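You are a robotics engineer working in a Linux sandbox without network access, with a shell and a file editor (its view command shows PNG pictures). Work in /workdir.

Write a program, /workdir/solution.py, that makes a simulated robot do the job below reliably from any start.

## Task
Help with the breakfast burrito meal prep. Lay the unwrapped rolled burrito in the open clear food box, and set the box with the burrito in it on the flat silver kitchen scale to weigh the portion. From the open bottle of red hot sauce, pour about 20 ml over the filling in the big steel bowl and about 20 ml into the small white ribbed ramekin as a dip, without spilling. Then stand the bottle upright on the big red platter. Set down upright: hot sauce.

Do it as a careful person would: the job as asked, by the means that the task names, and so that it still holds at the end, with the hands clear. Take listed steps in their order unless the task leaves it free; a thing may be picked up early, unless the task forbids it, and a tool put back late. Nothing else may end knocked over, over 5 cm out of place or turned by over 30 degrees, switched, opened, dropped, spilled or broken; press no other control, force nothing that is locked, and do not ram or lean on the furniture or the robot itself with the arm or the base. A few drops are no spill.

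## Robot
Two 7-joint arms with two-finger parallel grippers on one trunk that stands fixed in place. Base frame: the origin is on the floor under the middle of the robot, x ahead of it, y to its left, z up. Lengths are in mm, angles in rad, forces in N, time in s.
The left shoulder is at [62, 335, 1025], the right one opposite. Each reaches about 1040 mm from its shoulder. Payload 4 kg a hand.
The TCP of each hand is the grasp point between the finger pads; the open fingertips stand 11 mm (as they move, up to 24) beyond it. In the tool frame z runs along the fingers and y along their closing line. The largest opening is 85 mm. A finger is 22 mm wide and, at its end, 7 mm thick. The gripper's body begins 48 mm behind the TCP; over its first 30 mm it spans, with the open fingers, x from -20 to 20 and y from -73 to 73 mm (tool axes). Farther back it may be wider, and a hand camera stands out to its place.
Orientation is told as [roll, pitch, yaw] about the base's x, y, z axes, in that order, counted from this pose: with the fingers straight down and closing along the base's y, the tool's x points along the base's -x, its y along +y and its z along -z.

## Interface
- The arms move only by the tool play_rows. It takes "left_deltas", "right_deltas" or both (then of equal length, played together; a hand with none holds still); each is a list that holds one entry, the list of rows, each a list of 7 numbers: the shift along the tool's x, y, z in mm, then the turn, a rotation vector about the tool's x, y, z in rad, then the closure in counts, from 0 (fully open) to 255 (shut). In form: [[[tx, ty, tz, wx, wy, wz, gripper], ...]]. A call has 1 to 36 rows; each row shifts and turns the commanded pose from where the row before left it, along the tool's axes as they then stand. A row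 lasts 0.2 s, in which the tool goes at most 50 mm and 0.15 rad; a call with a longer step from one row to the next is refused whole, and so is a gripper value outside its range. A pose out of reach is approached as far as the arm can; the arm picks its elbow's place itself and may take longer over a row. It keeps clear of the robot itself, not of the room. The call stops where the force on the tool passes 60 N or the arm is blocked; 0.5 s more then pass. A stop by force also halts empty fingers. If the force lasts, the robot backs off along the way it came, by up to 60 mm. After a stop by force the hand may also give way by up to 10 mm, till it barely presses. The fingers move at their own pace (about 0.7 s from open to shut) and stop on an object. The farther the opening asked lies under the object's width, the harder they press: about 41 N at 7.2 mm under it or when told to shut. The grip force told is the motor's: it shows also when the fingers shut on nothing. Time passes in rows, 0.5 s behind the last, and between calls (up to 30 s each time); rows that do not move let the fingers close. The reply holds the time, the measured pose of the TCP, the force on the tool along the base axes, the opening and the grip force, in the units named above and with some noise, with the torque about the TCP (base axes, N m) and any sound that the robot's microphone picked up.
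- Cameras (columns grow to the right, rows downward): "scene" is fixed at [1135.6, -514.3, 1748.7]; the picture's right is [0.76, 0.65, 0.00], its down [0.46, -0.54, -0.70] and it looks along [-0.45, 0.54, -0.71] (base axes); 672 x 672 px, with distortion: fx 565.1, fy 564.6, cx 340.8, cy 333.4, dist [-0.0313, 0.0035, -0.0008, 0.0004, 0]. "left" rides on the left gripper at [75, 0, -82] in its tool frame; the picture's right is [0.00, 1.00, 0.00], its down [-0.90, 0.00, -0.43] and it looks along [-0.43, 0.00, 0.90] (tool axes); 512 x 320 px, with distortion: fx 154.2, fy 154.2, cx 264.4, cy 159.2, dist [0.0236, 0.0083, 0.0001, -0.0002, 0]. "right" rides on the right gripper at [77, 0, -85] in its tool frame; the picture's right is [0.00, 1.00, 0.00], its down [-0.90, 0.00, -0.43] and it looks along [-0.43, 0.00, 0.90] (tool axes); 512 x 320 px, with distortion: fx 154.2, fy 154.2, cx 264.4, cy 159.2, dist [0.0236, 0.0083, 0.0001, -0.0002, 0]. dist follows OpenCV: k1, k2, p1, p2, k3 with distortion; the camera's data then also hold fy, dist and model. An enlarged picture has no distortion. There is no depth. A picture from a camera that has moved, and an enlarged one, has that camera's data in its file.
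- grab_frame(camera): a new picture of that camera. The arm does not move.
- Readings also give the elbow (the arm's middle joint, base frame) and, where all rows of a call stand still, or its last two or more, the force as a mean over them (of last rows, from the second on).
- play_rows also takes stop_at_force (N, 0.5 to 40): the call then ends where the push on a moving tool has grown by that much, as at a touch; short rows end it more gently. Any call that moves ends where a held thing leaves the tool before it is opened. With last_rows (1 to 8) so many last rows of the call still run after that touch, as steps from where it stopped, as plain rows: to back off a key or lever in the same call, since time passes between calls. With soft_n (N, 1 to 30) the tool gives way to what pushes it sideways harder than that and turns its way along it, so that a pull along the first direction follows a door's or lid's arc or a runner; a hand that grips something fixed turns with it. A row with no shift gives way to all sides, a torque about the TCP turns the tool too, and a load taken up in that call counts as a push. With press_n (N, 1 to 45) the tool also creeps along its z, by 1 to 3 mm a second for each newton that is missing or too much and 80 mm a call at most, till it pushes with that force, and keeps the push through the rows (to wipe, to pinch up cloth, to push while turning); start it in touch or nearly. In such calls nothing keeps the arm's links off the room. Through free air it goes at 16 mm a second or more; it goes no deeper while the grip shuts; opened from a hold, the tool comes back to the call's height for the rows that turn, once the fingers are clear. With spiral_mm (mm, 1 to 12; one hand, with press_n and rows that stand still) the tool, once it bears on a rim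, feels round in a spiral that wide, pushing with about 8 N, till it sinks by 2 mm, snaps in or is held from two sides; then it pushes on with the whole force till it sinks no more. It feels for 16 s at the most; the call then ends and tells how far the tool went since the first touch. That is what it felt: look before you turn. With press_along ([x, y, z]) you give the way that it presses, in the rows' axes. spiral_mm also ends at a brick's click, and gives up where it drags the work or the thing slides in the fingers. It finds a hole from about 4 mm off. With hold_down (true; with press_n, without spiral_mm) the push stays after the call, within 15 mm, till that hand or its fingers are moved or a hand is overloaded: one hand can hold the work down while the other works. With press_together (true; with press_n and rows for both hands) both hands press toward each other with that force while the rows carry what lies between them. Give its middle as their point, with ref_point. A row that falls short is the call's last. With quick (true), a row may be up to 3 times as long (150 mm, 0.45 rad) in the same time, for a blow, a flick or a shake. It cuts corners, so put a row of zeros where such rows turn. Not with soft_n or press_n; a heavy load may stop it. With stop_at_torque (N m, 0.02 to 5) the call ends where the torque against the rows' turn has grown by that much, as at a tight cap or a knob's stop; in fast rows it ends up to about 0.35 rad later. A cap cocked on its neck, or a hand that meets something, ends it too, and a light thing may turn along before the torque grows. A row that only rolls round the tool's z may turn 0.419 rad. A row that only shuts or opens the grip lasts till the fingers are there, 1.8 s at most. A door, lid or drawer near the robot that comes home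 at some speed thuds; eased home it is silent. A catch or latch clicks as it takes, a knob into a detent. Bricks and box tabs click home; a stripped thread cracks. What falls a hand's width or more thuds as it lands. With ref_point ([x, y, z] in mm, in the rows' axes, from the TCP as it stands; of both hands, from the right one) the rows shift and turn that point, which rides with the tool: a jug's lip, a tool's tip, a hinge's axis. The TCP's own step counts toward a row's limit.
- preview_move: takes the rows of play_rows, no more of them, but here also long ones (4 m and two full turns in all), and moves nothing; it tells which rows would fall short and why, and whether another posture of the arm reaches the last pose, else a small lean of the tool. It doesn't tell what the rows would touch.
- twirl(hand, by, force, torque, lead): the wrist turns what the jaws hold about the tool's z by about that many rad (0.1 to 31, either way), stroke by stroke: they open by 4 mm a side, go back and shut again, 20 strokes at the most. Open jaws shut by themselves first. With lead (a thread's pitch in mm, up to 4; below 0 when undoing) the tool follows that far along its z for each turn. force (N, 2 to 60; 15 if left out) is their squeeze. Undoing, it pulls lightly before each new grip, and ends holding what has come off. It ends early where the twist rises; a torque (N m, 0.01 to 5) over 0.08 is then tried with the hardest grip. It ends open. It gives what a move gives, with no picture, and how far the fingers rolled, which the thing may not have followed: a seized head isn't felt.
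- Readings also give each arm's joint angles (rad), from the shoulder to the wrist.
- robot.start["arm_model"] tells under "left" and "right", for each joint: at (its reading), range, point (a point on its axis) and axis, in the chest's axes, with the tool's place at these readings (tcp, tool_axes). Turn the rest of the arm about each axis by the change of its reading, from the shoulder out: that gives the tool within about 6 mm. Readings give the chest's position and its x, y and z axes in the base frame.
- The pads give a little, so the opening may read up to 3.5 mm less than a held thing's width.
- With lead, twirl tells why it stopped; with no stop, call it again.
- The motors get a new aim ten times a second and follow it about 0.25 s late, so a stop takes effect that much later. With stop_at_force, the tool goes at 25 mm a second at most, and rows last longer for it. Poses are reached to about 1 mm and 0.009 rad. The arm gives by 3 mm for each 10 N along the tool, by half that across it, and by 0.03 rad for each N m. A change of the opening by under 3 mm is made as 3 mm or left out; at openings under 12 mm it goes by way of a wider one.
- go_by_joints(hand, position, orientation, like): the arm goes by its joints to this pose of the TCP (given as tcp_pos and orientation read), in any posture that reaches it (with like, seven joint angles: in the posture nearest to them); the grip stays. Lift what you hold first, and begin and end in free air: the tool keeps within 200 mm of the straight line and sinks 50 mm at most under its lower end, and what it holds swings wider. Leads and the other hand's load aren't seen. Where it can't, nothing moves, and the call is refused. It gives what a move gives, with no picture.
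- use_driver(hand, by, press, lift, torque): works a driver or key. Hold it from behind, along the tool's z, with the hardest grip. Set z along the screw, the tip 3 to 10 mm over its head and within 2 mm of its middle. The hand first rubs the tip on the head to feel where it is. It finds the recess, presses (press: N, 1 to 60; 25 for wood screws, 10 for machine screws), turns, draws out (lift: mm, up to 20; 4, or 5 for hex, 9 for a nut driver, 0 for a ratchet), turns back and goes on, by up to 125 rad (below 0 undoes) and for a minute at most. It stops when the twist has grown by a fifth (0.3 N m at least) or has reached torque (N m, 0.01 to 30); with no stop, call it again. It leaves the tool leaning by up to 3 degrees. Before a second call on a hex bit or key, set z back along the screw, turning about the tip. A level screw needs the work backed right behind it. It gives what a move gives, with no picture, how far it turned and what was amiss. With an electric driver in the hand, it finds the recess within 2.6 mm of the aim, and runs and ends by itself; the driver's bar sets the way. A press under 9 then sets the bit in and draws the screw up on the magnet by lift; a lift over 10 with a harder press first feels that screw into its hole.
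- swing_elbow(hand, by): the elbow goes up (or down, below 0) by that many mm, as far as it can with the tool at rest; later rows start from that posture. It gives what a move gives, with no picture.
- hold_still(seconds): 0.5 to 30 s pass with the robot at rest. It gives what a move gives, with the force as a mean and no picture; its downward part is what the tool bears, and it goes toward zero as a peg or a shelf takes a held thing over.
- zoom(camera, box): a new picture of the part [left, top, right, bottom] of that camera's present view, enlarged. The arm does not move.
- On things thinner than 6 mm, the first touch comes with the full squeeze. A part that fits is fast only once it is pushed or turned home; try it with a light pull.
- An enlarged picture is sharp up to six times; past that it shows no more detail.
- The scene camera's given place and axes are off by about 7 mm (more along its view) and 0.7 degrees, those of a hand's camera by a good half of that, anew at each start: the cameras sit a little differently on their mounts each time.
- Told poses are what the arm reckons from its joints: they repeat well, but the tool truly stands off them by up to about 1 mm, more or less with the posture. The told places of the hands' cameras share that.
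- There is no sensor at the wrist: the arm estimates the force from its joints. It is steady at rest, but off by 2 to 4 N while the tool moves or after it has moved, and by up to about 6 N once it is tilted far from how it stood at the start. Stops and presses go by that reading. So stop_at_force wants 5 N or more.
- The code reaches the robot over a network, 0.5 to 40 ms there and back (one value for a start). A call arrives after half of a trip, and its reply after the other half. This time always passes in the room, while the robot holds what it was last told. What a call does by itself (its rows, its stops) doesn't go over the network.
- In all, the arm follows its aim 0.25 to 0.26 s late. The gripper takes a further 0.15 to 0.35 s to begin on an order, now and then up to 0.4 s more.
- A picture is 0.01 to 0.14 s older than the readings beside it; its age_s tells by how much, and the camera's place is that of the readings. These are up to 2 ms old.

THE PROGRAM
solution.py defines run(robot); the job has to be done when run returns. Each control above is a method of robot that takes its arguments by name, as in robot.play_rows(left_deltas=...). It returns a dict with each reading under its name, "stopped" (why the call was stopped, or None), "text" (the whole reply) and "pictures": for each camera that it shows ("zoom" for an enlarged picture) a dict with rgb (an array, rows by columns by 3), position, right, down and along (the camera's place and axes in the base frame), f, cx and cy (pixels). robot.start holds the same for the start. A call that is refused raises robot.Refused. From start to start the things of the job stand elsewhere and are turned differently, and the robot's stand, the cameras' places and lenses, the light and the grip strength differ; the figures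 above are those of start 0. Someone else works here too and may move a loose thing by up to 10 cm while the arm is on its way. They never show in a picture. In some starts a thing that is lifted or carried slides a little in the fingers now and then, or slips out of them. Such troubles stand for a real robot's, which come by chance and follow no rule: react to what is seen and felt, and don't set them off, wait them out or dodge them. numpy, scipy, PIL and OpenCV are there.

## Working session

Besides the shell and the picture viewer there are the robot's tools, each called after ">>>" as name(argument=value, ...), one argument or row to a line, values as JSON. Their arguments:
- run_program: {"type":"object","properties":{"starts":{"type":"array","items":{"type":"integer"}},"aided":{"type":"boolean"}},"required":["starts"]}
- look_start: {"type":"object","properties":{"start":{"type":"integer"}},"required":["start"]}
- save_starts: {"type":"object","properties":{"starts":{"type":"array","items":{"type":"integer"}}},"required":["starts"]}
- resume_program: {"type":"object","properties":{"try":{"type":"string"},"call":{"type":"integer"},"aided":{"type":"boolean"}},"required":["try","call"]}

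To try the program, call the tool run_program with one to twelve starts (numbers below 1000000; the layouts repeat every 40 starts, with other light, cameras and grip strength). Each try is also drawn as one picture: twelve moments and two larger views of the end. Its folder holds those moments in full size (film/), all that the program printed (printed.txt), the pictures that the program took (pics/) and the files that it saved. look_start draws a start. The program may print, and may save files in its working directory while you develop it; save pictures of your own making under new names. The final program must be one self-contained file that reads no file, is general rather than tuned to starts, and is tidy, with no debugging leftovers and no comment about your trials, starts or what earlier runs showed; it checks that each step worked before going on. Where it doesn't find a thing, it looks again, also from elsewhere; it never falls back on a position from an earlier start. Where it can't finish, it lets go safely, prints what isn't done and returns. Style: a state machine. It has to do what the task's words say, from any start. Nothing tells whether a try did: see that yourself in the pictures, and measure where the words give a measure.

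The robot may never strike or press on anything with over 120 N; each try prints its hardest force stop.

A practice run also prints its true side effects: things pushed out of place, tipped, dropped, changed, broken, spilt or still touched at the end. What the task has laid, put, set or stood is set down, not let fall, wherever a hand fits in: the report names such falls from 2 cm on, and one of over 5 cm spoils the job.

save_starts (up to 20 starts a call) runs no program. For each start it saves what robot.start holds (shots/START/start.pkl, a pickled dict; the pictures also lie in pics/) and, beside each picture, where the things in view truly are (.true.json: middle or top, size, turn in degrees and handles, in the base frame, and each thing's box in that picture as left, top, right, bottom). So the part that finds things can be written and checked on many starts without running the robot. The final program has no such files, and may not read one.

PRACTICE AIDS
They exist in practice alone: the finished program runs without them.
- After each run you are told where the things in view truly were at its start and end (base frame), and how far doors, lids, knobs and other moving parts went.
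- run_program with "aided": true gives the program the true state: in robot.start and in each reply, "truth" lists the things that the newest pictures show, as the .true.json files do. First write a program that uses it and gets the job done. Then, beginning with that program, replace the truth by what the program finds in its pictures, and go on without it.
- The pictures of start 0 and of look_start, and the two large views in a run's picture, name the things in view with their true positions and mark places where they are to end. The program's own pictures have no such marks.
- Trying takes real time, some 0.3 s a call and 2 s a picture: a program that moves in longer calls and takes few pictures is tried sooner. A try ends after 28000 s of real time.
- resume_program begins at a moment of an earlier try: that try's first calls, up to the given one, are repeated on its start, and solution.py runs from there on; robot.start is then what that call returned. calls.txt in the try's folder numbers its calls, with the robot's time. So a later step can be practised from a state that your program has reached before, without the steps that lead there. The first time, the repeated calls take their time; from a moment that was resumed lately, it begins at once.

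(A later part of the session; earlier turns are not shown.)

```bash
cd /workdir; for s in 10 11 14 15 16 17; do echo "=== $s"; cat runs/020_start$s/log.txt | grep -v '^   lead' | cut -c1-220; done | head -400
```

```text
=== 10
SURVEY t0.0 real 4 left [0.35, 0.02, -0.14, 1.17, 0.0, 1.95, 2.66]
   joints t12.1 left [ 289.4  657.7 1230. ]
   joints t20.0 right [ 587.8 -185.1 1290.1]
TAKE_BOX t27.9 real 209 left [-0.5, -0.03, -0.38, 1.23, -0.02, 1.41, 0.02]
   sight t61.1 burrito True score 0.80 err [0. 5. 0.] 1.6
   sight t63.6 platter True score 0.92 err [5. 1. 0.] 0.0
   sight t67.0 box True score 0.64 err [3. 4. 0.] 1.0
   sight t70.2 box True score 0.52 err [4. 2. 0.] 0.0
STAGE_BOX t78.7 real 273 left [-0.33, 0.87, -0.26, 0.82, 0.28, 0.93, -0.41]
   sight t91.7 box True score 0.85 err [2.  0.9 0. ] 0.0
TAKE_BURRITO t91.7 real 302 left [-0.32, 0.35, -0.65, 1.63, 0.14, 0.7, -0.09]
   sight t94.6 box True score 0.90 err [4.  0.9 0. ] 0.0
   sight t97.1 burrito True score 0.79 err [0. 6. 0.] 2.6
   sight t101.1 burrito True score 0.86 err [1. 3. 0.] 1.6
LAY_BURRITO t110.2 real 348 left [-0.06, 1.01, -0.72, 0.64, 0.43, 1.35, 0.56]
   sight t113.8 box True score 0.60 err [-2.  -2.1  0. ] 4.0
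   sight t127.6 box True score 0.84 err [ 6.  -3.1  0. ] 0.0
   sight t127.6 burrito True score 0.75 err [ 1.   9.9 -2. ] -3.7
TAKE_BOX t127.6 real 406 left [-0.03, 0.88, -0.94, 0.66, 0.39, 1.67, 1.18]
   sight t133.9 scale True score 0.89 err [3. 2. 0.] 1.0
   sight t137.8 box True score 0.68 err [ 8.  -4.1  0. ] -1.0
   sight t137.8 burrito True score 0.73 err [ 3.   7.9 -2. ] 2.3
   sight t143.2 box True score 0.69 err [ 1.  -2.1  0. ] 1.0
WEIGH_BOX t151.4 real 454 left [-2.43, -0.69, -2.24, 1.25, -0.77, 1.39, 1.9]
   sight t156.9 scale True score 0.81 err [2. 1. 0.] 0.0
   sight t165.3 box True score 0.59 err [6.  6.3 0. ] -1.0
TAKE_BOTTLE t165.3 real 490 left [-2.58, -0.78, -1.76, 1.12, -0.78, 1.52, 0.56]
   sight t168.7 ramekin True score 0.93 err [-1.  1.  0.] 0.0
   sight t171.4 bowl True score 0.82 err [4. 1. 0.] 2.0
   sight t174.4 bottle True score 0.08 err [ 3. -1.  0.] 0.0
   joints t184.8 left [ 629.2 -162.6 1200. ]
   sight t186.3 bottle True score 0.11 err [2. 0. 0.] 0.0
   sight t188.9 bottle True score 0.09 err [ 4. -1.  0.] 0.0
   neck t197.0 tilt 0.13 True slide 0.0 gap 59.8 w 44.0 true [ 82.8   0.1 -23.8] tilt 0
POUR t197.0 real 563 left [0.7, 0.81, -0.01, 1.55, -0.01, -0.53, 0.02]
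   neck t203.0 tilt 44.83 True slide 0.2 gap 59.8 w 44.0 true [ 83.1   0.2 -24.2] tilt 45
   sight t203.0 bowl True score 0.69 err [3. 6. 0.] 2.0
   neck t206.7 tilt 72.00 True slide 0.0 gap 49.8 w 44.0 true [ 82.8  -0.3 -24.7] tilt 72
   neck t207.9 tilt 76.25 True slide 0.0 gap 43.8 w 44.0 true [ 83.4   0.1 -24.3] tilt 77
   neck t209.0 tilt 78.47 True slide 0.0 gap 40.5 w 44.0 true [ 82.5  -0.5 -25. ] tilt 79
   neck t209.8 tilt 80.09 True slide 0.0 gap 41.5 w 44.0 true [ 82.9  -0.  -24.5] tilt 80
   neck t210.5 tilt 82.01 True slide 0.0 gap 38.2 w 44.0 true [ 82.5   0.2 -24. ] tilt 82
   neck t211.3 tilt 83.08 True slide 0.0 gap 34.8 w 44.0 true [ 83.1   0.3 -24.7] tilt 83
   neck t212.0 tilt 83.53 True slide 0.2 gap 34.5 w 44.0 true [ 82.9  -0.4 -24.6] tilt 84
   neck t212.8 tilt 84.36 True slide 0.0 gap 32.8 w 44.0 true [ 82.8  -0.1 -24.5] tilt 85
   neck t213.5 tilt 84.75 True slide 0.0 gap 31.2 w 44.0 true [ 82.4   0.2 -24.7] tilt 85
   neck t214.3 tilt 85.46 True slide 0.0 gap 26.5 w 44.0 true [ 82.9   0.5 -24.4] tilt 86
   neck t215.1 tilt 85.79 True slide 0.2 gap 19.8 w 44.0 true [ 82.9  -0.1 -24.6] tilt 86
GAUGE bowl 82.0 aside 75 left
   held 90.20 for 89.95 keep 62.0 [-70.   26.9 185. ]
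   neck t233.2 tilt 85.68 True slide 0.0 gap 36.5 w 44.0 true [ 83.1  -0.3 -24.5] tilt 86
POUR t238.7 real 1174 left [0.83, 0.97, 0.68, 0.82, -0.31, 0.18, -0.25]
   neck t246.2 tilt 44.96 True slide 0.0 gap 59.8 w 44.0 true [ 82.8  -0.2 -25. ] tilt 45
   sight t246.2 ramekin True score 0.93 err [0. 3. 0.] 0.0
   neck t250.5 tilt 87.17 True slide -1.0 gap 27.2 w 44.0 true [ 82.4   0.3 -24.2] tilt 87
   neck t251.2 tilt 87.71 True slide -1.2 gap 26.2 w 44.0 true [ 82.5  -0.5 -24.7] tilt 87
   neck t252.0 tilt 87.88 True slide -1.2 gap 26.8 w 44.0 true [ 82.6  -0.4 -24.3] tilt 88
   neck t253.0 tilt 88.52 True slide -0.8 gap 27.0 w 44.0 true [ 82.5   0.3 -24.3] tilt 88
   neck t253.7 tilt 88.52 True slide -0.8 gap 26.8 w 44.0 true [ 82.5  -0.1 -24.3] tilt 88
   neck t254.5 tilt 89.14 True slide -1.0 gap 25.8 w 44.0 true [ 82.5  -0.3 -24.4] tilt 89
   neck t255.2 tilt 89.60 True slide -1.0 gap 25.8 w 44.0 true [ 82.5   0.3 -24.3] tilt 89
   neck t256.0 tilt 90.23 True slide -1.0 gap 15.5 w 44.0 true [ 82.4   0.3 -24.1] tilt 90
GAUGE ramekin 54.1 aside -75 left
   sight t256.0 ramekin False score 0.26 err [5. 3. 0.] 0.0
POUR: the ramekin is no longer in sight
RECOVER t261.7 real 1463 left [-0.42, 0.96, -0.64, 1.2, 0.32, -0.16, 0.24]
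TAKE_BOTTLE t279.9 real 1533 left [0.46, 0.75, -0.38, 1.81, -0.15, -0.71, 0.36]
   joints t287.8 left [ 816.8  248.1 1200. ]
   sight t289.1 ramekin True score 0.93 err [-1.  2.  0.] 0.0
   sight t293.5 bottle True score 0.10 err [3. 0. 0.] 0.0
   joints t299.1 left [ 632.1 -162.7 1200. ]
   sight t300.6 bottle True score 0.12 err [2. 0. 0.] 0.0
   sight t303.0 bottle True score 0.10 err [4. 0. 0.] 0.0
   neck t311.1 tilt 0.23 True slide -0.5 gap 59.8 w 44.0 true [ 82.4  -0.  -24.5] tilt 0
POUR t311.1 real 1603 left [0.7, 0.82, -0.01, 1.54, -0.01, -0.53, 0.02]
   neck t320.2 tilt 44.71 True slide -0.5 gap 59.8 w 44.0 true [ 82.4   0.1 -24.9] tilt 44
   sight t320.2 ramekin True score 0.92 err [0. 2. 0.] 0.0
   sight t323.7 ramekin False score 0.26 err [4. 3. 0.] 0.0
POUR: the ramekin is no longer in sight
RECOVER t329.4 real 1708 left [-0.3, 0.89, -0.36, 1.23, 0.74, -0.25, -0.39]
TAKE_BOTTLE t347.6 real 1757 left [0.74, 0.71, 0.04, 1.81, 0.0, -0.68, -0.03]
   joints t354.6 left [ 816.8  248.9 1200. ]
   sight t355.9 ramekin True score 0.93 err [-1.  2.  0.] 0.0
   sight t359.7 bottle True score 0.11 err [3. 0. 0.] 0.0
   joints t365.5 left [ 634.  -162.8 1200. ]
   sight t367.0 bottle True score 0.12 err [3. 0. 0.] 0.0
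   sight t369.4 bottle True score 0.08 err [2. 1. 0.] 0.0
   neck t377.4 tilt 0.12 True slide 0.2 gap 55.2 w 44.0 true [ 83.    0.3 -23.9] tilt 0
POUR t377.4 real 1822 left [0.7, 0.82, -0.01, 1.54, 0.0, -0.52, 0.01]
   neck t386.3 tilt 44.75 True slide 0.0 gap 59.8 w 44.0 true [ 82.7  -0.1 -24.5] tilt 45
   sight t386.3 ramekin True score 0.92 err [0. 2. 0.] 0.0
   sight t389.8 ramekin False score 0.26 err [5. 4. 0.] 0.0
POUR: the ramekin is no longer in sight
RECOVER t395.4 real 1926 left [-0.31, 0.89, -0.37, 1.22, 0.75, -0.24, -0.39]
TAKE_BOTTLE t413.5 real 1976 left [0.72, 0.71, 0.03, 1.8, 0.02, -0.68, -0.03]
   joints t419.8 left [ 816.8  248.9 1200. ]
   sight t421.1 ramekin True score 0.92 err [-1.  2.  0.] 0.0
   sight t425.5 bottle True score 0.10 err [3. 0. 0.] 0.0
   joints t432.1 left [ 637.8 -162.  1200. ]
   sight t433.6 bottle True score 0.13 err [2. 0. 0.] 0.0
   sight t436.2 bottle True score 0.09 err [ 4. -1.  0.] 0.0
   neck t444.3 tilt 0.30 True slide -0.8 gap 59.8 w 44.4 true [ 82.3  -0.1 -23. ] tilt 0
POUR t444.3 real 2044 left [0.7, 0.82, -0.0, 1.53, -0.01, -0.52, 0.02]
   neck t453.5 tilt 45.15 True slide -0.2 gap 59.8 w 44.4 true [ 82.5  -0.3 -23.3] tilt 45
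   sight t453.5 ramekin True score 0.91 err [0. 2. 0.] 0.0
   sight t456.9 ramekin False score 0.25 err [4. 4. 0.] 0.0
POUR: the ramekin is no longer in sight
FINISH t463.4 real 2152 left [-0.31, 0.89, -0.38, 1.23, 0.76, -0.24, -0.39]
   joints t490.6 left [ 289.4  657.7 1230. ]
Not done: pour sauce into the ramekin; stand the bottle on the platter
=== 11
SURVEY t0.0 real 4 left [1.34, -0.11, 0.78, 1.36, 0.08, 1.86, 2.6]
   joints t11.8 left [ 289.4  657.7 1230. ]
   joints t19.5 right [ 532.8 -186.6 1290.1]
TAKE_BOX t26.9 real 206 left [-0.64, -0.19, -0.36, 1.34, -0.15, 1.45, 0.14]
   sight t60.1 burrito True score 0.80 err [-3.  3.  0.] 1.6
   sight t62.7 platter True score 0.93 err [1. 0. 0.] 0.0
   sight t66.3 box True score 0.56 err [0. 1. 0.] -5.0
   sight t70.0 box True score 0.53 err [1. 0. 0.] -2.0
STAGE_BOX t78.9 real 276 left [-0.22, 0.85, -0.14, 0.86, 0.33, 0.95, -0.7]
STAGE_BOX: the left arm fell short of its aim
RECOVER t86.1 real 298 left [-0.04, 0.41, -0.5, 1.72, 0.3, 0.49, -0.35]
RECOVER: the left arm fell short of its aim
RECOVER t91.2 real 310 left [-0.21, 0.88, -0.11, 0.82, 0.32, 1.0, -0.68]
   stop t95.9 stopped in row 9 (left hand): the force on the tool changed by as much as was asked; the commanded pose now lies on the row's line, as far along as the tool got [] off aim [ 0.4 -0.6 16.2] F [1.1, 0.5, 1.6]
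TAKE_BOX t98.9 real 327 left [-0.19, 0.72, -0.1, 0.93, 0.3, 1.0, -0.71]
   sight t102.4 burrito True score 0.75 err [-4.  4.  0.] 0.3
   sight t105.0 platter True score 0.93 err [2. 0. 0.] 0.0
   sight t108.5 box True score 0.55 err [ 4. -2.  0.] 0.0
   sight t111.9 box True score 0.57 err [1. 1. 0.] -2.0
STAGE_BOX t119.9 real 373 left [-0.33, 0.83, -0.03, 0.9, 0.1, 0.89, -0.41]
   sight t133.0 box True score 0.91 err [-0.8 -0.3  0. ] 0.0
TAKE_BURRITO t133.0 real 404 left [-0.05, 0.26, -0.43, 1.7, 0.05, 0.66, -0.14]
   sight t135.8 box True score 0.88 err [0.2 0.7 0. ] 0.0
   sight t138.4 burrito True score 0.76 err [-4.  5.  0.] 0.3
   sight t142.5 burrito True score 0.82 err [-4.  6.  0.] 0.3
LAY_BURRITO t151.9 real 451 left [-0.09, 0.8, -0.5, 1.0, 0.16, 1.15, 0.64]
   sight t155.0 box True score 0.57 err [2.2 1.7 0. ] -3.0
   sight t168.4 box True score 0.82 err [-1.8  5.7  0. ] 0.0
   sight t168.4 burrito True score 0.74 err [ 2.2  0.7 -1. ] -2.3
TAKE_BOX t168.4 real 517 left [0.27, 0.46, -0.29, 1.23, 0.22, 1.16, -0.31]
   sight t173.2 scale True score 0.86 err [0. 0. 0.] 0.0
   sight t177.7 box True score 0.81 err [1.2 2.7 0. ] 1.0
   sight t177.7 burrito True score 0.72 err [-6.8  1.7 -1. ] 0.7
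   sight t181.6 box True score 0.87 err [-2.8  0.7  0. ] 0.0
WEIGH_BOX t189.9 real 576 left [0.23, 0.53, -0.09, 1.32, -0.08, 1.07, -0.03]
   sight t193.8 scale True score 0.77 err [2. 1. 0.] -1.0
   sight t203.1 box True score 0.74 err [1. 0. 0.] 0.0
TAKE_BOTTLE t203.1 real 612 left [-0.36, 0.42, 0.01, 1.25, -0.21, 1.31, 0.39]
   sight t207.1 ramekin True score 0.91 err [-4. -1.  0.] 0.0
   sight t209.7 bowl True score 0.79 err [2. 2. 0.] 10.0
   sight t212.6 bottle True score 0.12 err [-2. -2.  0.] 0.0
   joints t219.4 left [ 621.5 -161.3 1200. ]
   sight t221.0 bottle True score 0.14 err [ 0. -1.  0.] 0.0
   sight t223.5 bottle True score 0.14 err [ 1. -5.  0.] 0.0
   neck t231.8 tilt 0.25 True slide 1.0 gap 56.0 w 45.2 true [ 83.4  -1.2 -22.5] tilt 0
POUR t231.8 real 683 left [0.71, 0.8, 0.0, 1.57, 0.02, -0.54, -0.02]
   neck t239.4 tilt 44.88 True slide 0.5 gap 55.8 w 45.2 true [ 83.5  -0.3 -22.3] tilt 45
   sight t239.4 bowl True score 0.56 err [2. 3. 0.] 10.0
   neck t242.6 tilt 72.15 True slide 0.2 gap 49.0 w 45.2 true [ 83.6   0.  -22.2] tilt 72
   neck t243.9 tilt 76.01 True slide 0.0 gap 44.5 w 45.2 true [ 83.6   0.2 -21.7] tilt 76
   neck t245.0 tilt 79.01 True slide 0.0 gap 41.2 w 45.2 true [ 84.    0.8 -22. ] tilt 79
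   neck t245.8 tilt 80.75 True slide 0.2 gap 40.0 w 45.2 true [ 83.6   0.7 -21.8] tilt 81
   neck t246.5 tilt 82.13 True slide -0.2 gap 39.2 w 45.2 true [ 83.9   0.7 -22. ] tilt 82
   neck t247.2 tilt 83.32 True slide 0.0 gap 36.5 w 45.2 true [ 84.1   0.7 -22.4] tilt 83
   neck t247.9 tilt 84.64 True slide -0.2 gap 34.0 w 45.2 true [ 84.3   0.8 -21.9] tilt 85
   neck t248.7 tilt 85.14 True slide 0.0 gap 31.8 w 45.2 true [ 83.7   1.  -22.1] tilt 85
   neck t249.5 tilt 85.49 True slide -0.2 gap 29.8 w 45.2 true [ 83.7   0.9 -22.1] tilt 86
   neck t250.2 tilt 86.10 True slide -0.2 gap 28.5 w 45.2 true [ 83.7   0.5 -21.7] tilt 86
   neck t250.9 tilt 86.57 True slide -0.2 gap 26.2 w 45.2 true [ 83.8   0.6 -21.6] tilt 87
   neck t251.7 tilt 87.03 True slide -0.2 gap 18.8 w 45.2 true [ 83.5   0.1 -21.9] tilt 87
GAUGE bowl 74.0 aside -75 left
   held 90.99 for 91.00 keep 54.0 [-39.7  63.6 170. ]
   neck t266.8 tilt 87.20 True slide 0.0 gap 34.5 w 45.2 true [ 84.    0.6 -21.8] tilt 87
POUR t272.1 real 1193 left [0.37, 0.74, 0.19, 1.22, -0.07, -0.11, -0.08]
   neck t277.9 tilt 44.83 True slide 0.5 gap 55.5 w 45.2 true [ 82.8  -0.3 -21.9] tilt 45
   sight t277.9 ramekin True score 0.90 err [-1.  2.  0.] 0.0
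   neck t282.3 tilt 88.32 True slide 0.0 gap 22.2 w 45.2 true [ 83.8   0.8 -22. ] tilt 88
   neck t283.0 tilt 88.68 True slide -0.2 gap 22.2 w 45.2 true [ 83.6   0.6 -22.5] tilt 89
   neck t283.7 tilt 89.22 True slide -0.2 gap 21.5 w 45.2 true [ 83.3   0.5 -22.7] tilt 89
   neck t284.4 tilt 89.76 True slide 0.0 gap 22.0 w 45.2 true [ 84.4   0.5 -22.2] tilt 90
   neck t285.2 tilt 90.18 True slide 0.2 gap 21.8 w 45.2 true [ 84.1   0.8 -22.1] tilt 90
   neck t285.9 tilt 90.67 True slide -0.2 gap 13.5 w 45.2 true [ 84.2   0.4 -22.3] tilt 91
GAUGE ramekin 52.1 aside -75 left
   sight t285.9 ramekin False score 0.27 err [3. 4. 0.] 0.0
POUR: the ramekin is no longer in sight
RECOVER t291.5 real 1391 left [-0.46, 0.92, -0.57, 1.26, 0.43, -0.21, 0.07]
TAKE_BOTTLE t310.2 real 1438 left [0.53, 0.72, -0.28, 1.83, -0.12, -0.71, 0.26]
   joints t316.6 left [ 811.3  284.  1200. ]
   sight t317.9 ramekin True score 0.91 err [-4. -1.  0.] 0.0
   sight t321.7 bottle True score 0.12 err [-2. -2.  0.] 0.0
   joints t327.4 left [ 622.5 -163.2 1200. ]
   sight t328.9 bottle True score 0.14 err [-1. -2.  0.] 0.0
   sight t331.3 bottle True score 0.14 err [ 2. -4.  0.] 0.0
   neck t339.1 tilt 0.24 True slide 1.0 gap 56.2 w 45.2 true [ 83.2  -1.3 -22.7] tilt 0
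POUR t339.1 real 1500 left [0.71, 0.81, -0.0, 1.57, 0.01, -0.54, -0.0]
   neck t348.8 tilt 44.92 True slide 0.5 gap 56.8 w 45.2 true [ 82.7   0.2 -22.6] tilt 45
   sight t348.8 ramekin True score 0.90 err [-2.  2.  0.] 0.0
   sight t352.2 ramekin False score 0.26 err [3. 4. 0.] 0.0
POUR: the ramekin is no longer in sight
FINISH t357.9 real 1600 left [-0.35, 0.87, -0.34, 1.27, 0.71, -0.28, -0.38]
   joints t383.8 left [ 289.4  657.7 1230. ]
Not done: pour sauce into the ramekin; stand the bottle on the platter
=== 14
SURVEY t0.0 real 4 left [-0.48, -0.08, 0.0, 1.36, 0.0, 1.86, -2.66]
   joints t10.5 right [ 289.4 -657.7 1230. ]
   joints t18.9 left [ 573.1   60.3 1290.1]
TAKE_BOX t23.1 real 201 left [0.18, -0.45, 0.31, 1.5, 0.39, 1.6, -0.44]
   sight t56.1 burrito True score 0.83 err [-3.  0.  0.] 1.9
   sight t58.5 platter True score 0.93 err [ 0.1 -2.1  0. ] 0.0
   sight t62.4 box True score 0.67 err [2. 2. 0.] 1.0
   sight t66.8 box True score 0.62 err [0. 2. 0.] -1.0
TAKE_BOX: the fingers met something on the way to the box
RECOVER t73.9 real 267 left [-0.15, 0.78, 1.22, 1.29, -0.59, 1.18, -0.73]
TAKE_BOX t73.9 real 267 left [-0.15, 0.78, 1.22, 1.29, -0.59, 1.18, -0.73]
   sight t79.1 burrito True score 0.83 err [-2.  0.  0.] 1.9
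   sight t81.6 platter True score 0.93 err [ 1.1 -3.1  0. ] 0.0
   sight t85.3 box True score 0.65 err [2. 2. 0.] 1.0
   sight t89.6 box True score 0.60 err [0. 2. 0.] -1.0
TAKE_BOX: the fingers met something on the way to the box
RECOVER t96.7 real 305 left [2.07, -0.61, 2.59, 1.28, 0.66, 1.18, -1.55]
TAKE_BOX t96.7 real 305 left [2.07, -0.61, 2.59, 1.28, 0.66, 1.18, -1.55]
   sight t101.7 burrito True score 0.82 err [-3.  0.  0.] 0.9
   sight t104.2 platter True score 0.93 err [ 1.1 -3.1  0. ] 0.0
   sight t108.1 box True score 0.65 err [2. 2. 0.] 1.0
   sight t112.5 box True score 0.63 err [0. 2. 0.] -1.0
TAKE_BOX: the fingers met something on the way to the box
RECOVER t119.5 real 343 left [2.07, -0.6, 2.59, 1.28, 0.66, 1.18, -1.55]
TAKE_BOX t119.5 real 343 left [2.07, -0.6, 2.59, 1.28, 0.66, 1.18, -1.55]
   sight t124.4 burrito True score 0.83 err [-3.  0.  0.] 0.9
   sight t126.9 platter True score 0.93 err [ 2.1 -2.1  0. ] 0.0
   sight t130.6 box True score 0.69 err [2. 2. 0.] 0.0
   sight t135.3 box True score 0.61 err [0. 2. 0.] -1.0
STAGE_BOX t143.8 real 384 left [2.04, -0.65, 2.56, 1.27, 0.7, 1.17, -1.56]
   sight t157.4 box True score 0.85 err [ 1.3 -0.5  0. ] 1.0
TAKE_BURRITO t157.4 real 413 left [1.71, -0.24, 1.61, 1.86, 0.3, 0.91, -0.48]
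   sight t160.6 box True score 0.82 err [ 2.3 -0.5  0. ] 1.0
   sight t163.3 burrito True score 0.82 err [-3.  1.  0.] 0.9
   sight t167.2 burrito True score 0.84 err [-2.  1.  0.] 0.9
LAY_BURRITO t176.9 real 465 left [1.99, -0.72, 1.78, 1.72, 0.82, 1.01, -0.29]
   sight t179.7 box True score 0.61 err [2.3 2.5 0. ] -2.0
   sight t193.3 box True score 0.76 err [-1.7  3.5  0. ] 1.0
   sight t193.3 burrito True score 0.71 err [ 3.3  0.5 -1. ] 0.4
TAKE_BOX t193.3 real 533 left [2.3, -0.4, 1.84, 1.63, 0.64, 1.2, -0.87]
   sight t198.1 scale True score 0.52 err [560.7 142.7   0. ] -13.0
   sight t203.5 box True score 0.81 err [0.3 2.5 0. ] 1.0
   sight t203.5 burrito True score 0.78 err [-3.7 -4.5 -1. ] -2.6
   sight t207.9 box True score 0.88 err [3.3 0.5 0. ] 2.0
WEIGH_BOX t216.7 real 597 left [0.74, 0.42, 1.18, 1.77, -0.6, 1.06, 0.3]
WEIGH_BOX: found no way to reach the scale
FINISH t216.7 real 597 left [0.74, 0.42, 1.18, 1.77, -0.6, 1.06, 0.3]
Not done: set the box on the scale; pour sauce over the filling; pour sauce into the ramekin; stand the bottle on the platter
=== 15
SURVEY t0.0 real 4 left [0.77, -0.03, 0.28, 1.32, 0.01, 1.85, 2.66]
   joints t11.6 left [ 289.4  657.7 1230. ]
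   joints t19.2 right [ 522.5 -173.  1290.1]
TAKE_BOX t26.9 real 206 left [-0.66, -0.25, -0.31, 1.4, -0.17, 1.46, 0.16]
   sight t60.2 burrito True score 0.80 err [-3.  1.  0.] 1.6
   sight t62.2 platter True score 0.93 err [ 1. -1.  0.] 0.0
   sight t66.2 box True score 0.71 err [ 7. -4.  0.] 0.0
   sight t69.5 box True score 0.53 err [ 7. -6.  0.] -2.0
STAGE_BOX t78.0 real 274 left [-0.27, 0.87, -0.08, 0.92, 0.42, 0.7, -0.74]
   sight t91.7 box True score 0.85 err [ 0.1 -4.3  0. ] -1.0
TAKE_BURRITO t91.7 real 304 left [-0.59, 0.18, -0.88, 2.01, 0.13, 0.32, -0.12]
   sight t94.5 box True score 0.92 err [ 0.1 -0.3  0. ] 0.0
   sight t97.5 burrito True score 0.81 err [-3.  0.  0.] 0.6
   sight t101.6 burrito True score 0.83 err [-4.  2.  0.] 1.6
LAY_BURRITO t113.3 real 366 left [-0.22, 0.93, -0.95, 0.97, 0.6, 1.23, 0.39]
   sight t116.6 box True score 0.61 err [ 2.1 -4.3  0. ] -2.0
   sight t130.3 box True score 0.82 err [ 5.1 -3.3  0. ] 0.0
   sight t130.3 burrito True score 0.75 err [ 0.1  7.7 -1. ] -3.3
TAKE_BOX t130.3 real 420 left [-0.22, 0.84, -1.23, 0.99, 0.55, 1.54, 0.9]
   sight t136.4 scale True score 0.85 err [-5. -3.  0.] 0.0
   sight t140.4 box True score 0.71 err [ 0.1 -2.3  0. ] -2.0
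   sight t140.4 burrito True score 0.75 err [-2.9  4.7 -1. ] -1.3
   sight t145.9 box True score 0.72 err [-2.9 -0.3  0. ] 0.0
TAKE_BOX: the fingers met something on the way to the box
RECOVER t152.8 real 473 left [-2.35, -0.54, -2.26, 1.42, -0.65, 1.3, 1.79]
TAKE_BOX t152.8 real 473 left [-2.35, -0.54, -2.26, 1.42, -0.65, 1.3, 1.79]
   sight t157.7 scale True score 0.88 err [-5. -3.  0.] 0.0
   sight t161.9 box True score 0.70 err [ 0.1 -3.3  0. ] -2.0
   sight t161.9 burrito True score 0.74 err [-2.9  4.7 -1. ] -0.3
   sight t167.2 box True score 0.72 err [-3.9 -0.3  0. ] -1.0
TAKE_BOX: the fingers met something on the way to the box
RECOVER t174.2 real 532 left [-2.36, -0.54, -2.26, 1.42, -0.65, 1.3, 1.81]
TAKE_BOX t174.2 real 532 left [-2.36, -0.54, -2.26, 1.42, -0.65, 1.3, 1.81]
   sight t179.1 scale True score 0.87 err [-4. -3.  0.] 0.0
   sight t183.2 box True score 0.71 err [ 0.1 -2.3  0. ] -2.0
   sight t183.2 burrito True score 0.74 err [-2.9  4.7 -1. ] -0.3
   sight t188.6 box True score 0.71 err [-3.9 -0.3  0. ] -1.0
TAKE_BOX: the fingers met something on the way to the box
RECOVER t195.6 real 590 left [-2.35, -0.54, -2.26, 1.42, -0.65, 1.3, 1.81]
TAKE_BOX t195.6 real 590 left [-2.35, -0.54, -2.26, 1.42, -0.65, 1.3, 1.81]
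   sight t200.5 scale True score 0.88 err [-4. -4.  0.] 0.0
   sight t204.4 box True score 0.71 err [ 0.1 -2.3  0. ] -2.0
   sight t204.4 burrito True score 0.75 err [-2.9  4.7 -1. ] -0.3
   sight t209.9 box True score 0.72 err [-3.9 -0.3  0. ] 0.0
TAKE_BOX: the fingers met something on the way to the box
FINISH t216.8 real 649 left [-2.35, -0.54, -2.27, 1.42, -0.64, 1.29, 1.78]
Not done: set the box on the scale; pour sauce over the filling; pour sauce into the ramekin; stand the bottle on the platter
=== 16
SURVEY t0.0 real 5 left [0.48, 0.08, -0.05, 1.09, 0.0, 1.97, 2.61]
   joints t11.8 left [ 289.4  657.7 1230. ]
   joints t19.8 right [ 531.5 -279.3 1290.1]
TAKE_BOX t27.8 real 194 left [-0.33, 0.08, -0.48, 1.13, 0.07, 1.42, -0.04]
   sight t60.9 burrito True score 0.82 err [-4.  3.  0.] 1.4
   sight t63.5 platter True score 0.93 err [ 1. -1.  0.] 0.0
   sight t67.1 box True score 0.59 err [ 1. -5.  0.] 3.0
   sight t70.9 box True score 0.65 err [ 2. -2.  0.] 1.0
STAGE_BOX t78.9 real 261 left [0.17, 1.01, 0.1, 0.74, 0.66, 0.87, -1.26]
   stop t88.3 stopped in row 8 (left hand): the force on the tool changed by as much as was asked; the commanded pose now lies on the row's line, as far along as the tool got [] off aim [-0.4  1.   2.4] F [0.7, 0.8, 2.8]
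   sight t91.5 box True score 0.88 err [ 0.  -2.1  0. ] 0.0
TAKE_BURRITO t91.5 real 291 left [0.82, 0.24, 0.18, 1.98, 1.18, 0.4, -1.72]
   sight t95.2 box True score 0.93 err [ 1.  -1.1  0. ] 0.0
   sight t97.7 burrito True score 0.82 err [-3.  2.  0.] 1.4
   sight t101.2 burrito True score 0.86 err [-1.  1.  0.] 1.4
LAY_BURRITO t110.4 real 336 left [0.13, 0.93, -0.37, 0.75, 0.08, 1.13, 0.56]
   sight t113.3 box True score 0.53 err [-1.  -3.1  0. ] 2.0
   sight t126.6 box True score 0.81 err [ 4.  -2.1  0. ] 0.0
   sight t126.6 burrito True score 0.75 err [-2.   8.9 -1. ] -2.1
TAKE_BOX t126.6 real 388 left [0.15, 0.77, -0.55, 0.79, 0.04, 1.39, 0.93]
   sight t131.9 scale True score 0.90 err [ 0. -1.  0.] 0.0
   sight t136.0 box True score 0.75 err [2.  1.9 0. ] -1.0
   sight t136.0 burrito True score 0.77 err [-2.   4.9 -1. ] -0.1
   sight t140.7 box True score 0.72 err [2.  1.9 0. ] 0.0
WEIGH_BOX t149.1 real 441 left [0.15, 0.77, -0.79, 1.1, 0.5, 1.23, 0.62]
   sight t154.0 scale True score 0.77 err [ 1. -3.  0.] 0.0
   sight t162.7 box True score 0.60 err [-1.  3.  0.] -1.0
TAKE_BOTTLE t162.7 real 477 left [0.01, 0.55, -0.4, 1.09, 0.41, 1.4, -0.37]
   sight t166.0 ramekin True score 0.91 err [-4. -2.  0.] 0.0
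   sight t168.7 bowl True score 0.78 err [-2.  1.  0.] 4.0
   sight t171.3 bottle True score 0.21 err [-1. -2.  0.] 0.0
   joints t178.4 left [ 674.7 -213.  1200. ]
   sight t179.9 bottle True score 0.22 err [ 0. -3.  0.] 0.0
   sight t182.4 bottle True score 0.19 err [ 0. -2.  0.] 0.0
   neck t190.7 tilt 0.06 True slide 0.5 gap 59.8 w 44.5 true [ 82.8  -1.5 -24.4] tilt 0
POUR t190.7 real 543 left [0.76, 0.94, 0.08, 1.25, 0.08, -0.36, -0.13]
   neck t197.9 tilt 45.05 True slide 0.5 gap 59.8 w 44.5 true [ 82.5  -0.5 -24.1] tilt 45
   sight t197.9 bowl True score 0.61 err [-6. -7.  0.] 4.0
   neck t201.3 tilt 71.91 True slide 0.0 gap 53.8 w 44.5 true [ 82.4   0.5 -24. ] tilt 72
   neck t202.4 tilt 76.12 True slide 0.0 gap 49.5 w 44.5 true [ 82.5   0.4 -24.5] tilt 76
   neck t203.7 tilt 80.04 True slide 0.2 gap 43.2 w 44.5 true [ 82.1   0.8 -23.8] tilt 80
   neck t204.9 tilt 82.40 True slide -0.2 gap 41.5 w 44.5 true [ 82.3   0.1 -23.5] tilt 82
   neck t205.6 tilt 84.19 True slide -0.2 gap 39.5 w 44.5 true [ 82.6   0.8 -24. ] tilt 84
   neck t206.4 tilt 85.74 True slide -0.2 gap 36.2 w 44.5 true [ 82.    0.1 -23.6] tilt 86
   neck t207.1 tilt 86.70 True slide -0.5 gap 33.8 w 44.5 true [ 81.6   0.6 -23.4] tilt 87
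   neck t207.9 tilt 87.13 True slide -0.8 gap 31.8 w 44.1 true [ 82.7   0.1 -23.7] tilt 87
   neck t208.6 tilt 87.63 True slide -0.5 gap 29.0 w 44.1 true [ 82.1   0.1 -22.9] tilt 87
   neck t209.4 tilt 88.17 True slide -0.5 gap 25.5 w 44.1 true [ 82.2   0.6 -23. ] tilt 88
   neck t210.1 tilt 88.52 True slide -0.2 gap 19.8 w 44.1 true [ 82.2   0.9 -23. ] tilt 88
GAUGE bowl 63.3 aside -75 left
   held 92.53 for 92.41 keep 43.3 [-56.2  49.7 170. ]
   neck t226.2 tilt 88.38 True slide -0.5 gap 39.5 w 44.1 true [ 82.    0.5 -23.1] tilt 88
POUR t231.8 real 1098 left [0.1, 1.15, -0.75, 0.52, 0.39, 0.3, 0.29]
   neck t237.6 tilt 45.13 True slide -4.2 gap 55.0 w 44.1 true [ 78.8  -1.2 -23.3] tilt 45
   sight t237.6 ramekin True score 0.92 err [-2.  0.  0.] 0.0
   neck t242.0 tilt 90.12 True slide -1.0 gap 20.5 w 44.1 true [ 78.7   0.1 -23.2] tilt 90
GAUGE ramekin None aside -75 left
   sight t242.0 ramekin False score 0.42 err [1. 2. 0.] 0.0
POUR: the ramekin is no longer in sight
RECOVER t247.7 real 1244 left [-0.31, 0.92, -0.61, 1.26, 0.32, -0.19, 0.2]
TAKE_BOTTLE t265.5 real 1294 left [0.62, 0.82, -0.18, 1.55, -0.1, -0.53, 0.21]
   joints t271.5 left [ 795.2  164.7 1200. ]
   sight t272.8 ramekin True score 0.91 err [-4. -2.  0.] 0.0
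   sight t276.1 bottle True score 0.20 err [ 0. -2.  0.] 0.0
   joints t281.8 left [ 677.7 -216.  1200. ]
   sight t283.3 bottle True score 0.20 err [ 2. -3.  0.] 0.0
   sight t285.8 bottle True score 0.15 err [ 2. -3.  0.] 0.0
   neck t293.8 tilt 0.22 True slide -0.2 gap 57.8 w 44.1 true [ 82.1  -1.9 -25.4] tilt 0
POUR t293.8 real 1355 left [0.71, 0.95, -0.01, 1.23, 0.0, -0.35, 0.01]
   neck t301.6 tilt 44.92 True slide -0.5 gap 59.8 w 44.1 true [ 82.   -0.6 -25.5] tilt 45
   sight t301.6 ramekin True score 0.92 err [-2.  1.  0.] 0.0
   sight t305.1 ramekin False score 0.34 err [1. 2. 0.] 0.0
POUR: the ramekin is no longer in sight
RECOVER t310.8 real 1461 left [-0.24, 0.89, -0.44, 1.26, 0.62, -0.25, -0.21]
TAKE_BOTTLE t328.4 real 1508 left [0.75, 0.82, 0.05, 1.54, 0.04, -0.53, -0.06]
   joints t334.4 left [ 795.2  164.7 1200. ]
   sight t335.7 ramekin True score 0.91 err [-4. -1.  0.] 0.0
   sight t339.0 bottle True score 0.21 err [-1. -2.  0.] 0.0
   joints t344.8 left [ 678.7 -217.  1200. ]
   sight t346.3 bottle True score 0.20 err [ 0. -3.  0.] 0.0
   sight t349.0 bottle True score 0.16 err [ 3. -3.  0.] 0.0
   neck t357.1 tilt 0.22 True slide -0.2 gap 57.5 w 44.1 true [ 82.   -1.1 -25.2] tilt 0
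POUR t357.1 real 1569 left [0.72, 0.95, 0.0, 1.23, 0.01, -0.35, -0.02]
   neck t365.0 tilt 44.53 True slide -14.2 gap 59.8 w 44.1 true [ 75.   -0.4 -23.5] tilt 43
POUR: the bottle has slid in the fingers
RECOVER t365.0 real 1593 left [0.29, 0.83, 0.33, 1.26, 0.48, -0.15, 0.11]
TAKE_BOTTLE t383.2 real 1641 left [0.81, 0.8, 0.16, 1.53, 0.09, -0.51, -0.18]
   joints t389.1 left [ 795.2  165.6 1200. ]
   sight t390.4 ramekin True score 0.91 err [-4. -1.  0.] 0.0
   sight t393.8 bottle True score 0.21 err [-1. -2.  0.] 0.0
   joints t401.0 left [ 681.2 -236.2 1200. ]
   sight t402.5 bottle True score 0.18 err [ 0. -2.  0.] 0.0
   sight t405.0 bottle True score 0.13 err [ 2. -5.  0.] 0.0
   neck t413.0 tilt 0.27 True slide 0.5 gap 59.8 w 45.2 true [ 83.9  -1.5 -23.4] tilt 0
POUR t413.0 real 1704 left [0.74, 1.0, -0.14, 1.13, -0.77, -0.42, 0.77]
   neck t421.7 tilt 45.31 True slide 0.8 gap 59.8 w 44.1 true [ 82.9  -0.4 -21.4] tilt 45
   sight t421.7 ramekin True score 0.91 err [-2.  0.  0.] 0.0
   sight t425.1 ramekin False score 0.32 err [2. 2. 0.] 0.0
```

```bash
cd /workdir; grep lead runs/020_start14/log.txt; ls dev; cat dev/lg.py; cat dev/sv.py; cat dev/sg.py; grep -h "sight.*scale" runs/01[68]*/log.txt runs/020*/log.txt | awk '{print $6}' | sort | uniq -c
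```

```text
   lead platter [-3.9 14.9  0. ] 0
   lead platter [0.1 2.9 0. ] 0
   lead bowl [-3. 14.  0.] 113.0
   lead scale [558.7 132.7   0. ] -2.9999999999999916
   lead ramekin [0. 2. 0.] 0
   lead burrito [3. 1. 0.] 0.9459676207628251
   lead bottle [-6. 12.  0.] 0
   lead box [-1.  3.  0.] 1.0000000000000395
aid.py
basic.py
bt.py
bt2.py
cal.py
common.py
disp.py
e1.py
e2.py
ev.py
gp.py
kin_test.py
lg.py
nk.py
nk2.py
ov.py
pt.py
reach.py
rel.py
sg.py
show.py
sub.py
sv.py
tong.py
vb.py
vt.py
import pickle,sys,numpy as np,cv2
sys.path.insert(0,'/workdir/dev')
from PIL import Image
def load(run): 
    import glob
    return pickle.load(open(sorted(glob.glob(f'/workdir/runs/{run}*'),key=len)[0]+'/log.pkl','rb'))
def mont(ims,cols,W=None,labels=None):
    out=[]
    for i,a in enumerate(ims):
        a=np.clip(np.asarray(a),0,255).astype(np.uint8)
        if a.ndim==2: a=np.dstack([a]*3)
        if W: a=cv2.resize(a,(W,int(W*a.shape[0]/a.shape[1])),interpolation=cv2.INTER_AREA)
        a=np.ascontiguousarray(a)
        if labels: cv2.putText(a,str(labels[i]),(3,14),0,0.45,(0,0,0),3); cv2.putText(a,str(labels[i]),(3,14),0,0.45,(255,255,0),1)
        out.append(a)
    h=max(a.shape[0] for a in out); w=max(a.shape[1] for a in out)
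    M=np.zeros((h*((len(out)+cols-1)//cols),w*cols,3),np.uint8)
    for i,a in enumerate(out): M[i//cols*h:i//cols*h+a.shape[0],i%cols*w:i%cols*w+a.shape[1]]=a
    return M
def save(M,name): Image.fromarray(M).save('/workdir/tmp/'+name+'.png')
if __name__=='__main__':
    L=load(sys.argv[1]); tag=sys.argv[2]; sel=eval('np.s_['+sys.argv[3]+']'); cols=int(sys.argv[4]); W=int(sys.argv[5])
    L=[d for d in L if d['tag']==tag or d.get('name')==tag]
    L=L[sel] if isinstance(sel,slice) else [L[i] for i in sel]
    save(mont([d['rgb'] for d in L],cols,W,['%s t%.0f'%(d.get('name',''),d['read']['time']) for d in L]),'m')
from ev import *
# survey leads from logged survey pictures
for r in runs(sys.argv[1]):
    L=[d for d in pickle.load(open(r+'/log.pkl','rb')) if d['tag']=='survey'][:3]; views=[View(d) for d in L]
    for v,d in zip(views,L):
        if 'seen' in d: v.seen=d['seen'].astype(np.float32)
    lay=Layout(); o=os.path.basename(r)[4:]; t0=time.time()
    for n in NAMES:
        t=truth(L[0],n)
        if len(sys.argv)>2 and n not in sys.argv[2]: lay[n]=lay.settled(n,t); continue
        grid=Grid(np.array([600,0,COUNTER]) if n=='platter' else lay['platter'].p,160,4.0)
        F=[(sc,pl,i) for i,v in enumerate(views) for sc,pl in candidates(v,n,grid,lambda P:lay.is_free(n,P))]; F.sort(key=lambda x:-x[0])
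        good=[f for f in F if flat_distance(f[1].p,t.p)<40]; bad=[f for f in F if flat_distance(f[1].p,t.p)>=40]
        lay[n]=lay.settled(n,F[0][1])
        o+=' | %s %s/%d(%d)'%(n[:3],'%d(%d) e%d'%(good[0][0]*100,good[0][2],flat_distance(good[0][1].p,t.p)) if good else 'NONE',bad[0][0]*100,bad[0][2])+('!!' if F[0] is bad[0] else '')
        if n=='scale' and abs(wrap(F[0][1].yaw-t.yaw))>.3: o+='YAW'
    print(o,'%.0fs'%(time.time()-t0),flush=True)
from ev import *
E={}
for d in entries(sys.argv[1]):
    if d['tag']!='sight' or d['name'] not in sys.argv[2].split(',') or d['load']=='burrito': continue
    n=d['name']; t=truth(d,n); g=Place(at_height(t.p+[20,-15,0],d['guess'][0][2]),t.yaw+.3); v=view_of(d)
    if n=='bottle': g=Place(at_height(g.p,t.p[2]))
    sc,pl=fit(v,n,g,120); E.setdefault(n,[]).append('%.2f:%d'%(sc,flat_distance(pl.p,t.p)))
for n,A in E.items(): print(n,' '.join(sorted(A)))
      1 0.52
      1 0.62
      1 0.70
      1 0.72
      2 0.74
      1 0.76
      2 0.77
      2 0.78
      1 0.81
      4 0.82
      3 0.83
      2 0.84
      5 0.85
      2 0.86
      2 0.87
      2 0.88
      3 0.89
      4 0.90
      3 0.91
      1 0.93
```

```bash
cd /workdir; for s in 16 17; do echo "=== $s"; cat runs/020_start$s/log.txt | grep -v '^   lead' | cut -c1-200 | tail -75; done | tail -110; ls runs/020_start14 runs/020_start14/pics | head -40
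```

```text
POUR t293.8 real 1355 left [0.71, 0.95, -0.01, 1.23, 0.0, -0.35, 0.01]
   neck t301.6 tilt 44.92 True slide -0.5 gap 59.8 w 44.1 true [ 82.   -0.6 -25.5] tilt 45
   sight t301.6 ramekin True score 0.92 err [-2.  1.  0.] 0.0
   sight t305.1 ramekin False score 0.34 err [1. 2. 0.] 0.0
POUR: the ramekin is no longer in sight
RECOVER t310.8 real 1461 left [-0.24, 0.89, -0.44, 1.26, 0.62, -0.25, -0.21]
TAKE_BOTTLE t328.4 real 1508 left [0.75, 0.82, 0.05, 1.54, 0.04, -0.53, -0.06]
   joints t334.4 left [ 795.2  164.7 1200. ]
   sight t335.7 ramekin True score 0.91 err [-4. -1.  0.] 0.0
   sight t339.0 bottle True score 0.21 err [-1. -2.  0.] 0.0
   joints t344.8 left [ 678.7 -217.  1200. ]
   sight t346.3 bottle True score 0.20 err [ 0. -3.  0.] 0.0
   sight t349.0 bottle True score 0.16 err [ 3. -3.  0.] 0.0
   neck t357.1 tilt 0.22 True slide -0.2 gap 57.5 w 44.1 true [ 82.   -1.1 -25.2] tilt 0
POUR t357.1 real 1569 left [0.72, 0.95, 0.0, 1.23, 0.01, -0.35, -0.02]
   neck t365.0 tilt 44.53 True slide -14.2 gap 59.8 w 44.1 true [ 75.   -0.4 -23.5] tilt 43
POUR: the bottle has slid in the fingers
RECOVER t365.0 real 1593 left [0.29, 0.83, 0.33, 1.26, 0.48, -0.15, 0.11]
TAKE_BOTTLE t383.2 real 1641 left [0.81, 0.8, 0.16, 1.53, 0.09, -0.51, -0.18]
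   joints t389.1 left [ 795.2  165.6 1200. ]
   sight t390.4 ramekin True score 0.91 err [-4. -1.  0.] 0.0
   sight t393.8 bottle True score 0.21 err [-1. -2.  0.] 0.0
   joints t401.0 left [ 681.2 -236.2 1200. ]
   sight t402.5 bottle True score 0.18 err [ 0. -2.  0.] 0.0
   sight t405.0 bottle True score 0.13 err [ 2. -5.  0.] 0.0
   neck t413.0 tilt 0.27 True slide 0.5 gap 59.8 w 45.2 true [ 83.9  -1.5 -23.4] tilt 0
POUR t413.0 real 1704 left [0.74, 1.0, -0.14, 1.13, -0.77, -0.42, 0.77]
   neck t421.7 tilt 45.31 True slide 0.8 gap 59.8 w 44.1 true [ 82.9  -0.4 -21.4] tilt 45
   sight t421.7 ramekin True score 0.91 err [-2.  0.  0.] 0.0
   sight t425.1 ramekin False score 0.32 err [2. 2. 0.] 0.0
POUR: the ramekin is no longer in sight
FINISH t430.8 real 1800 left [-0.36, 0.96, -0.73, 1.25, 0.06, -0.17, 0.55]
   joints t457.3 left [ 289.4  657.7 1230. ]
Not done: pour sauce into the ramekin; stand the bottle on the platter
=== 17
   sight t180.4 bottle True score 0.20 err [ 3. -1.  0.] 0.0
   sight t183.1 bottle True score 0.17 err [ 6. -3.  0.] 0.0
   neck t191.1 tilt 0.15 True slide 0.8 gap 59.8 w 45.1 true [ 82.6   1.  -24.5] tilt 0
POUR t191.1 real 558 left [0.79, 0.83, -0.01, 1.52, -0.01, -0.51, 0.02]
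   neck t198.9 tilt 44.99 True slide 0.5 gap 33.5 w 45.1 true [ 82.5   1.3 -23.1] tilt 45
   sight t198.9 bowl True score 0.63 err [-2.  6.  0.] 4.0
   neck t202.2 tilt 72.14 True slide 0.8 gap 47.5 w 45.1 true [ 84.    1.6 -23.9] tilt 72
   neck t203.4 tilt 75.68 True slide 0.8 gap 51.0 w 45.1 true [ 83.6   1.6 -24.4] tilt 76
   neck t204.6 tilt 79.94 True slide 0.5 gap 44.8 w 45.1 true [ 84.2   1.3 -23.5] tilt 80
   neck t205.8 tilt 82.57 True slide 0.2 gap 42.5 w 45.1 true [ 83.2   2.3 -24.1] tilt 82
   neck t207.0 tilt 84.61 True slide 0.2 gap 39.0 w 45.1 true [ 84.    1.5 -23.7] tilt 85
   neck t207.8 tilt 85.88 True slide 0.5 gap 35.5 w 45.1 true [ 83.7   2.  -24.2] tilt 86
   neck t208.5 tilt 86.67 True slide 0.5 gap 34.0 w 45.1 true [ 84.4   2.1 -23.6] tilt 87
   neck t209.3 tilt 87.53 True slide 0.8 gap 32.5 w 45.1 true [ 83.6   1.6 -23.6] tilt 87
   neck t210.1 tilt 87.93 True slide 0.5 gap 30.8 w 45.1 true [ 83.6   1.8 -23.6] tilt 88
   neck t210.8 tilt 88.49 True slide 0.5 gap 23.5 w 45.1 true [ 83.6   2.1 -23.9] tilt 88
   neck t211.6 tilt 89.02 True slide 0.5 gap 15.5 w 45.1 true [ 83.8   1.  -23.6] tilt 89
GAUGE bowl 61.8 aside -75 left
   held 92.34 for 92.60 keep 41.8 [-70.9  24.4 170. ]
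   neck t229.8 tilt 88.77 True slide 0.2 gap 10.0 w 45.1 true [ 84.    1.3 -23.4] tilt 89
   neck t232.4 tilt 88.77 True slide 0.2 gap 36.8 w 45.1 true [ 84.    1.2 -23.4] tilt 89
POUR t238.0 real 1158 left [0.47, 0.76, 0.19, 1.19, -0.09, -0.1, -0.05]
   neck t243.6 tilt 45.15 True slide 0.5 gap 59.8 w 45.1 true [ 83.6   1.8 -23.8] tilt 45
   sight t243.6 ramekin True score 0.92 err [1. 2. 0.] 0.0
   neck t248.1 tilt 90.43 True slide 0.2 gap 33.8 w 45.1 true [ 83.9   1.7 -23.7] tilt 90
   neck t248.9 tilt 90.96 True slide 0.2 gap 53.5 w 45.1 true [ 83.5   2.  -24.4] tilt 91
   neck t250.1 tilt 95.02 True slide 0.2 gap 10.0 w 45.1 true [ 84.4   1.7 -23.8] tilt 95
GAUGE ramekin None aside -75 left
   sight t250.1 ramekin False score 0.26 err [8. 4. 0.] 0.0
POUR: the ramekin is no longer in sight
RECOVER t256.0 real 1328 left [-0.34, 0.82, -0.55, 1.44, 0.42, -0.3, 0.04]
TAKE_BOTTLE t274.1 real 1383 left [0.64, 0.74, -0.23, 1.78, -0.11, -0.68, 0.23]
   joints t280.1 left [ 752.   180.6 1200. ]
   sight t281.4 ramekin True score 0.93 err [-1.  2.  0.] 0.0
   sight t284.9 bottle True score 0.11 err [3. 1. 0.] 0.0
   joints t290.7 left [ 596.1 -212.5 1200. ]
   sight t292.2 bottle True score 0.17 err [ 2. -1.  0.] 0.0
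   sight t294.7 bottle True score 0.18 err [ 4. -1.  0.] 0.0
   neck t302.8 tilt 0.19 True slide 1.5 gap 59.8 w 45.1 true [ 83.1   0.9 -24.3] tilt 0
POUR t302.8 real 1453 left [0.78, 0.83, -0.02, 1.5, -0.01, -0.51, 0.02]
   neck t311.7 tilt 44.75 True slide 1.5 gap 42.8 w 45.1 true [ 84.5   1.9 -23.9] tilt 45
   sight t311.7 ramekin True score 0.91 err [2. 2. 0.] 0.0
   sight t315.2 ramekin False score 0.38 err [8. 5. 0.] 0.0
POUR: the ramekin is no longer in sight
RECOVER t320.9 real 1562 left [-0.19, 0.77, -0.26, 1.46, 0.66, -0.4, -0.37]
TAKE_BOTTLE t339.0 real 1615 left [0.8, 0.72, 0.01, 1.78, -0.01, -0.67, -0.0]
   joints t345.0 left [ 751.   179.8 1200. ]
   sight t346.3 ramekin True score 0.93 err [-1.  3.  0.] 0.0
   sight t349.9 bottle True score 0.11 err [3. 1. 0.] 0.0
   joints t355.6 left [ 597.2 -215.4 1200. ]
   sight t357.1 bottle True score 0.17 err [ 3. -1.  0.] 0.0
   sight t359.6 bottle True score 0.18 err [3. 0. 0.] 0.0
   neck t367.8 tilt 0.29 True slide 0.0 gap 59.8 w 45.1 true [ 81.4   1.3 -25.5] tilt 0
POUR t367.8 real 1680 left [0.8, 0.84, 0.01, 1.49, 0.0, -0.51, -0.01]
   neck t376.6 tilt 44.64 True slide 0.5 gap 59.8 w 45.1 true [ 82.3   2.4 -26.1] tilt 45
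   sight t376.6 ramekin True score 0.91 err [2. 2. 0.] 0.0
   sight t380.1 ramekin False score 0.35 err [8. 4. 0.] 0.0
POUR: the ramekin is no longer in sight
RECOVER t385.9 real 1780 left [-0.2, 0.78, -0.27, 1.45, 0.68, -0.4, -0.38]
TAKE_BOTTLE t403.9 real 1827 left [0.8, 0.73, 0.01, 1.76, 0.01, -0.66, -0.02]
   joints t409.9 left [ 751.   180.7 1200. ]
   sight t411.2 ramekin True score 0.93 err [-2.  2.  0.] 0.0
   sight t414.8 bottle True score 0.12 err [3. 0. 0.] 0.0
   joints t420.5 left [ 598.2 -217.3 1200. ]
   sight t422.0 bottle True score 0.15 err [ 4. -2.  0.] 0.0
   sight t424.5 bottle True score 0.17 err [ 4. -1.  0.] 0.0
   neck t432.4 tilt 0.32 True slide 0.8 gap 59.8 w 45.1 true [ 83.    1.  -25.3] tilt 0
POUR t432.4 real 1891 left [0.79, 0.84, -0.0, 1.48, -0.0, -0.48, 0.01]
   neck t441.2 tilt 45.03 True slide 1.0 gap 43.2 w 45.1 true [ 83.4   1.6 -24.9] tilt 45
   sight t441.2 ramekin True score 0.92 err [2. 3. 0.] 0.0
   sight t444.8 ramekin False score 0.35 err [8. 4. 0.] 0.0
POUR: the ramekin is no longer in sight
FINISH t450.5 real 1992 left [-0.2, 0.77, -0.27, 1.46, 0.66, -0.39, -0.36]
   joints t476.2 left [ 289.4  657.7 1230. ]
Not done: pour sauce into the ramekin; stand the bottle on the platter
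runs/020_start14:
calls.txt
film
film.png
log.pkl
log.txt
pics
printed.txt
solution.py

runs/020_start14/pics:
000_left.json
000_left.png
000_right.json
000_right.png
000_scene.json
000_scene.png
001_left.json
001_left.png
002_right.json
002_right.png
003_scene.json
003_scene.png
010_zoom.json
010_zoom.png
013_zoom.json
013_zoom.png
017_zoom.json
017_zoom.png
021_zoom.json
021_zoom.png
024_zoom.json
024_zoom.png
028_zoom.json
028_zoom.png
036_zoom.json
036_zoom.png
039_zoom.json
039_zoom.png
043_zoom.json
```

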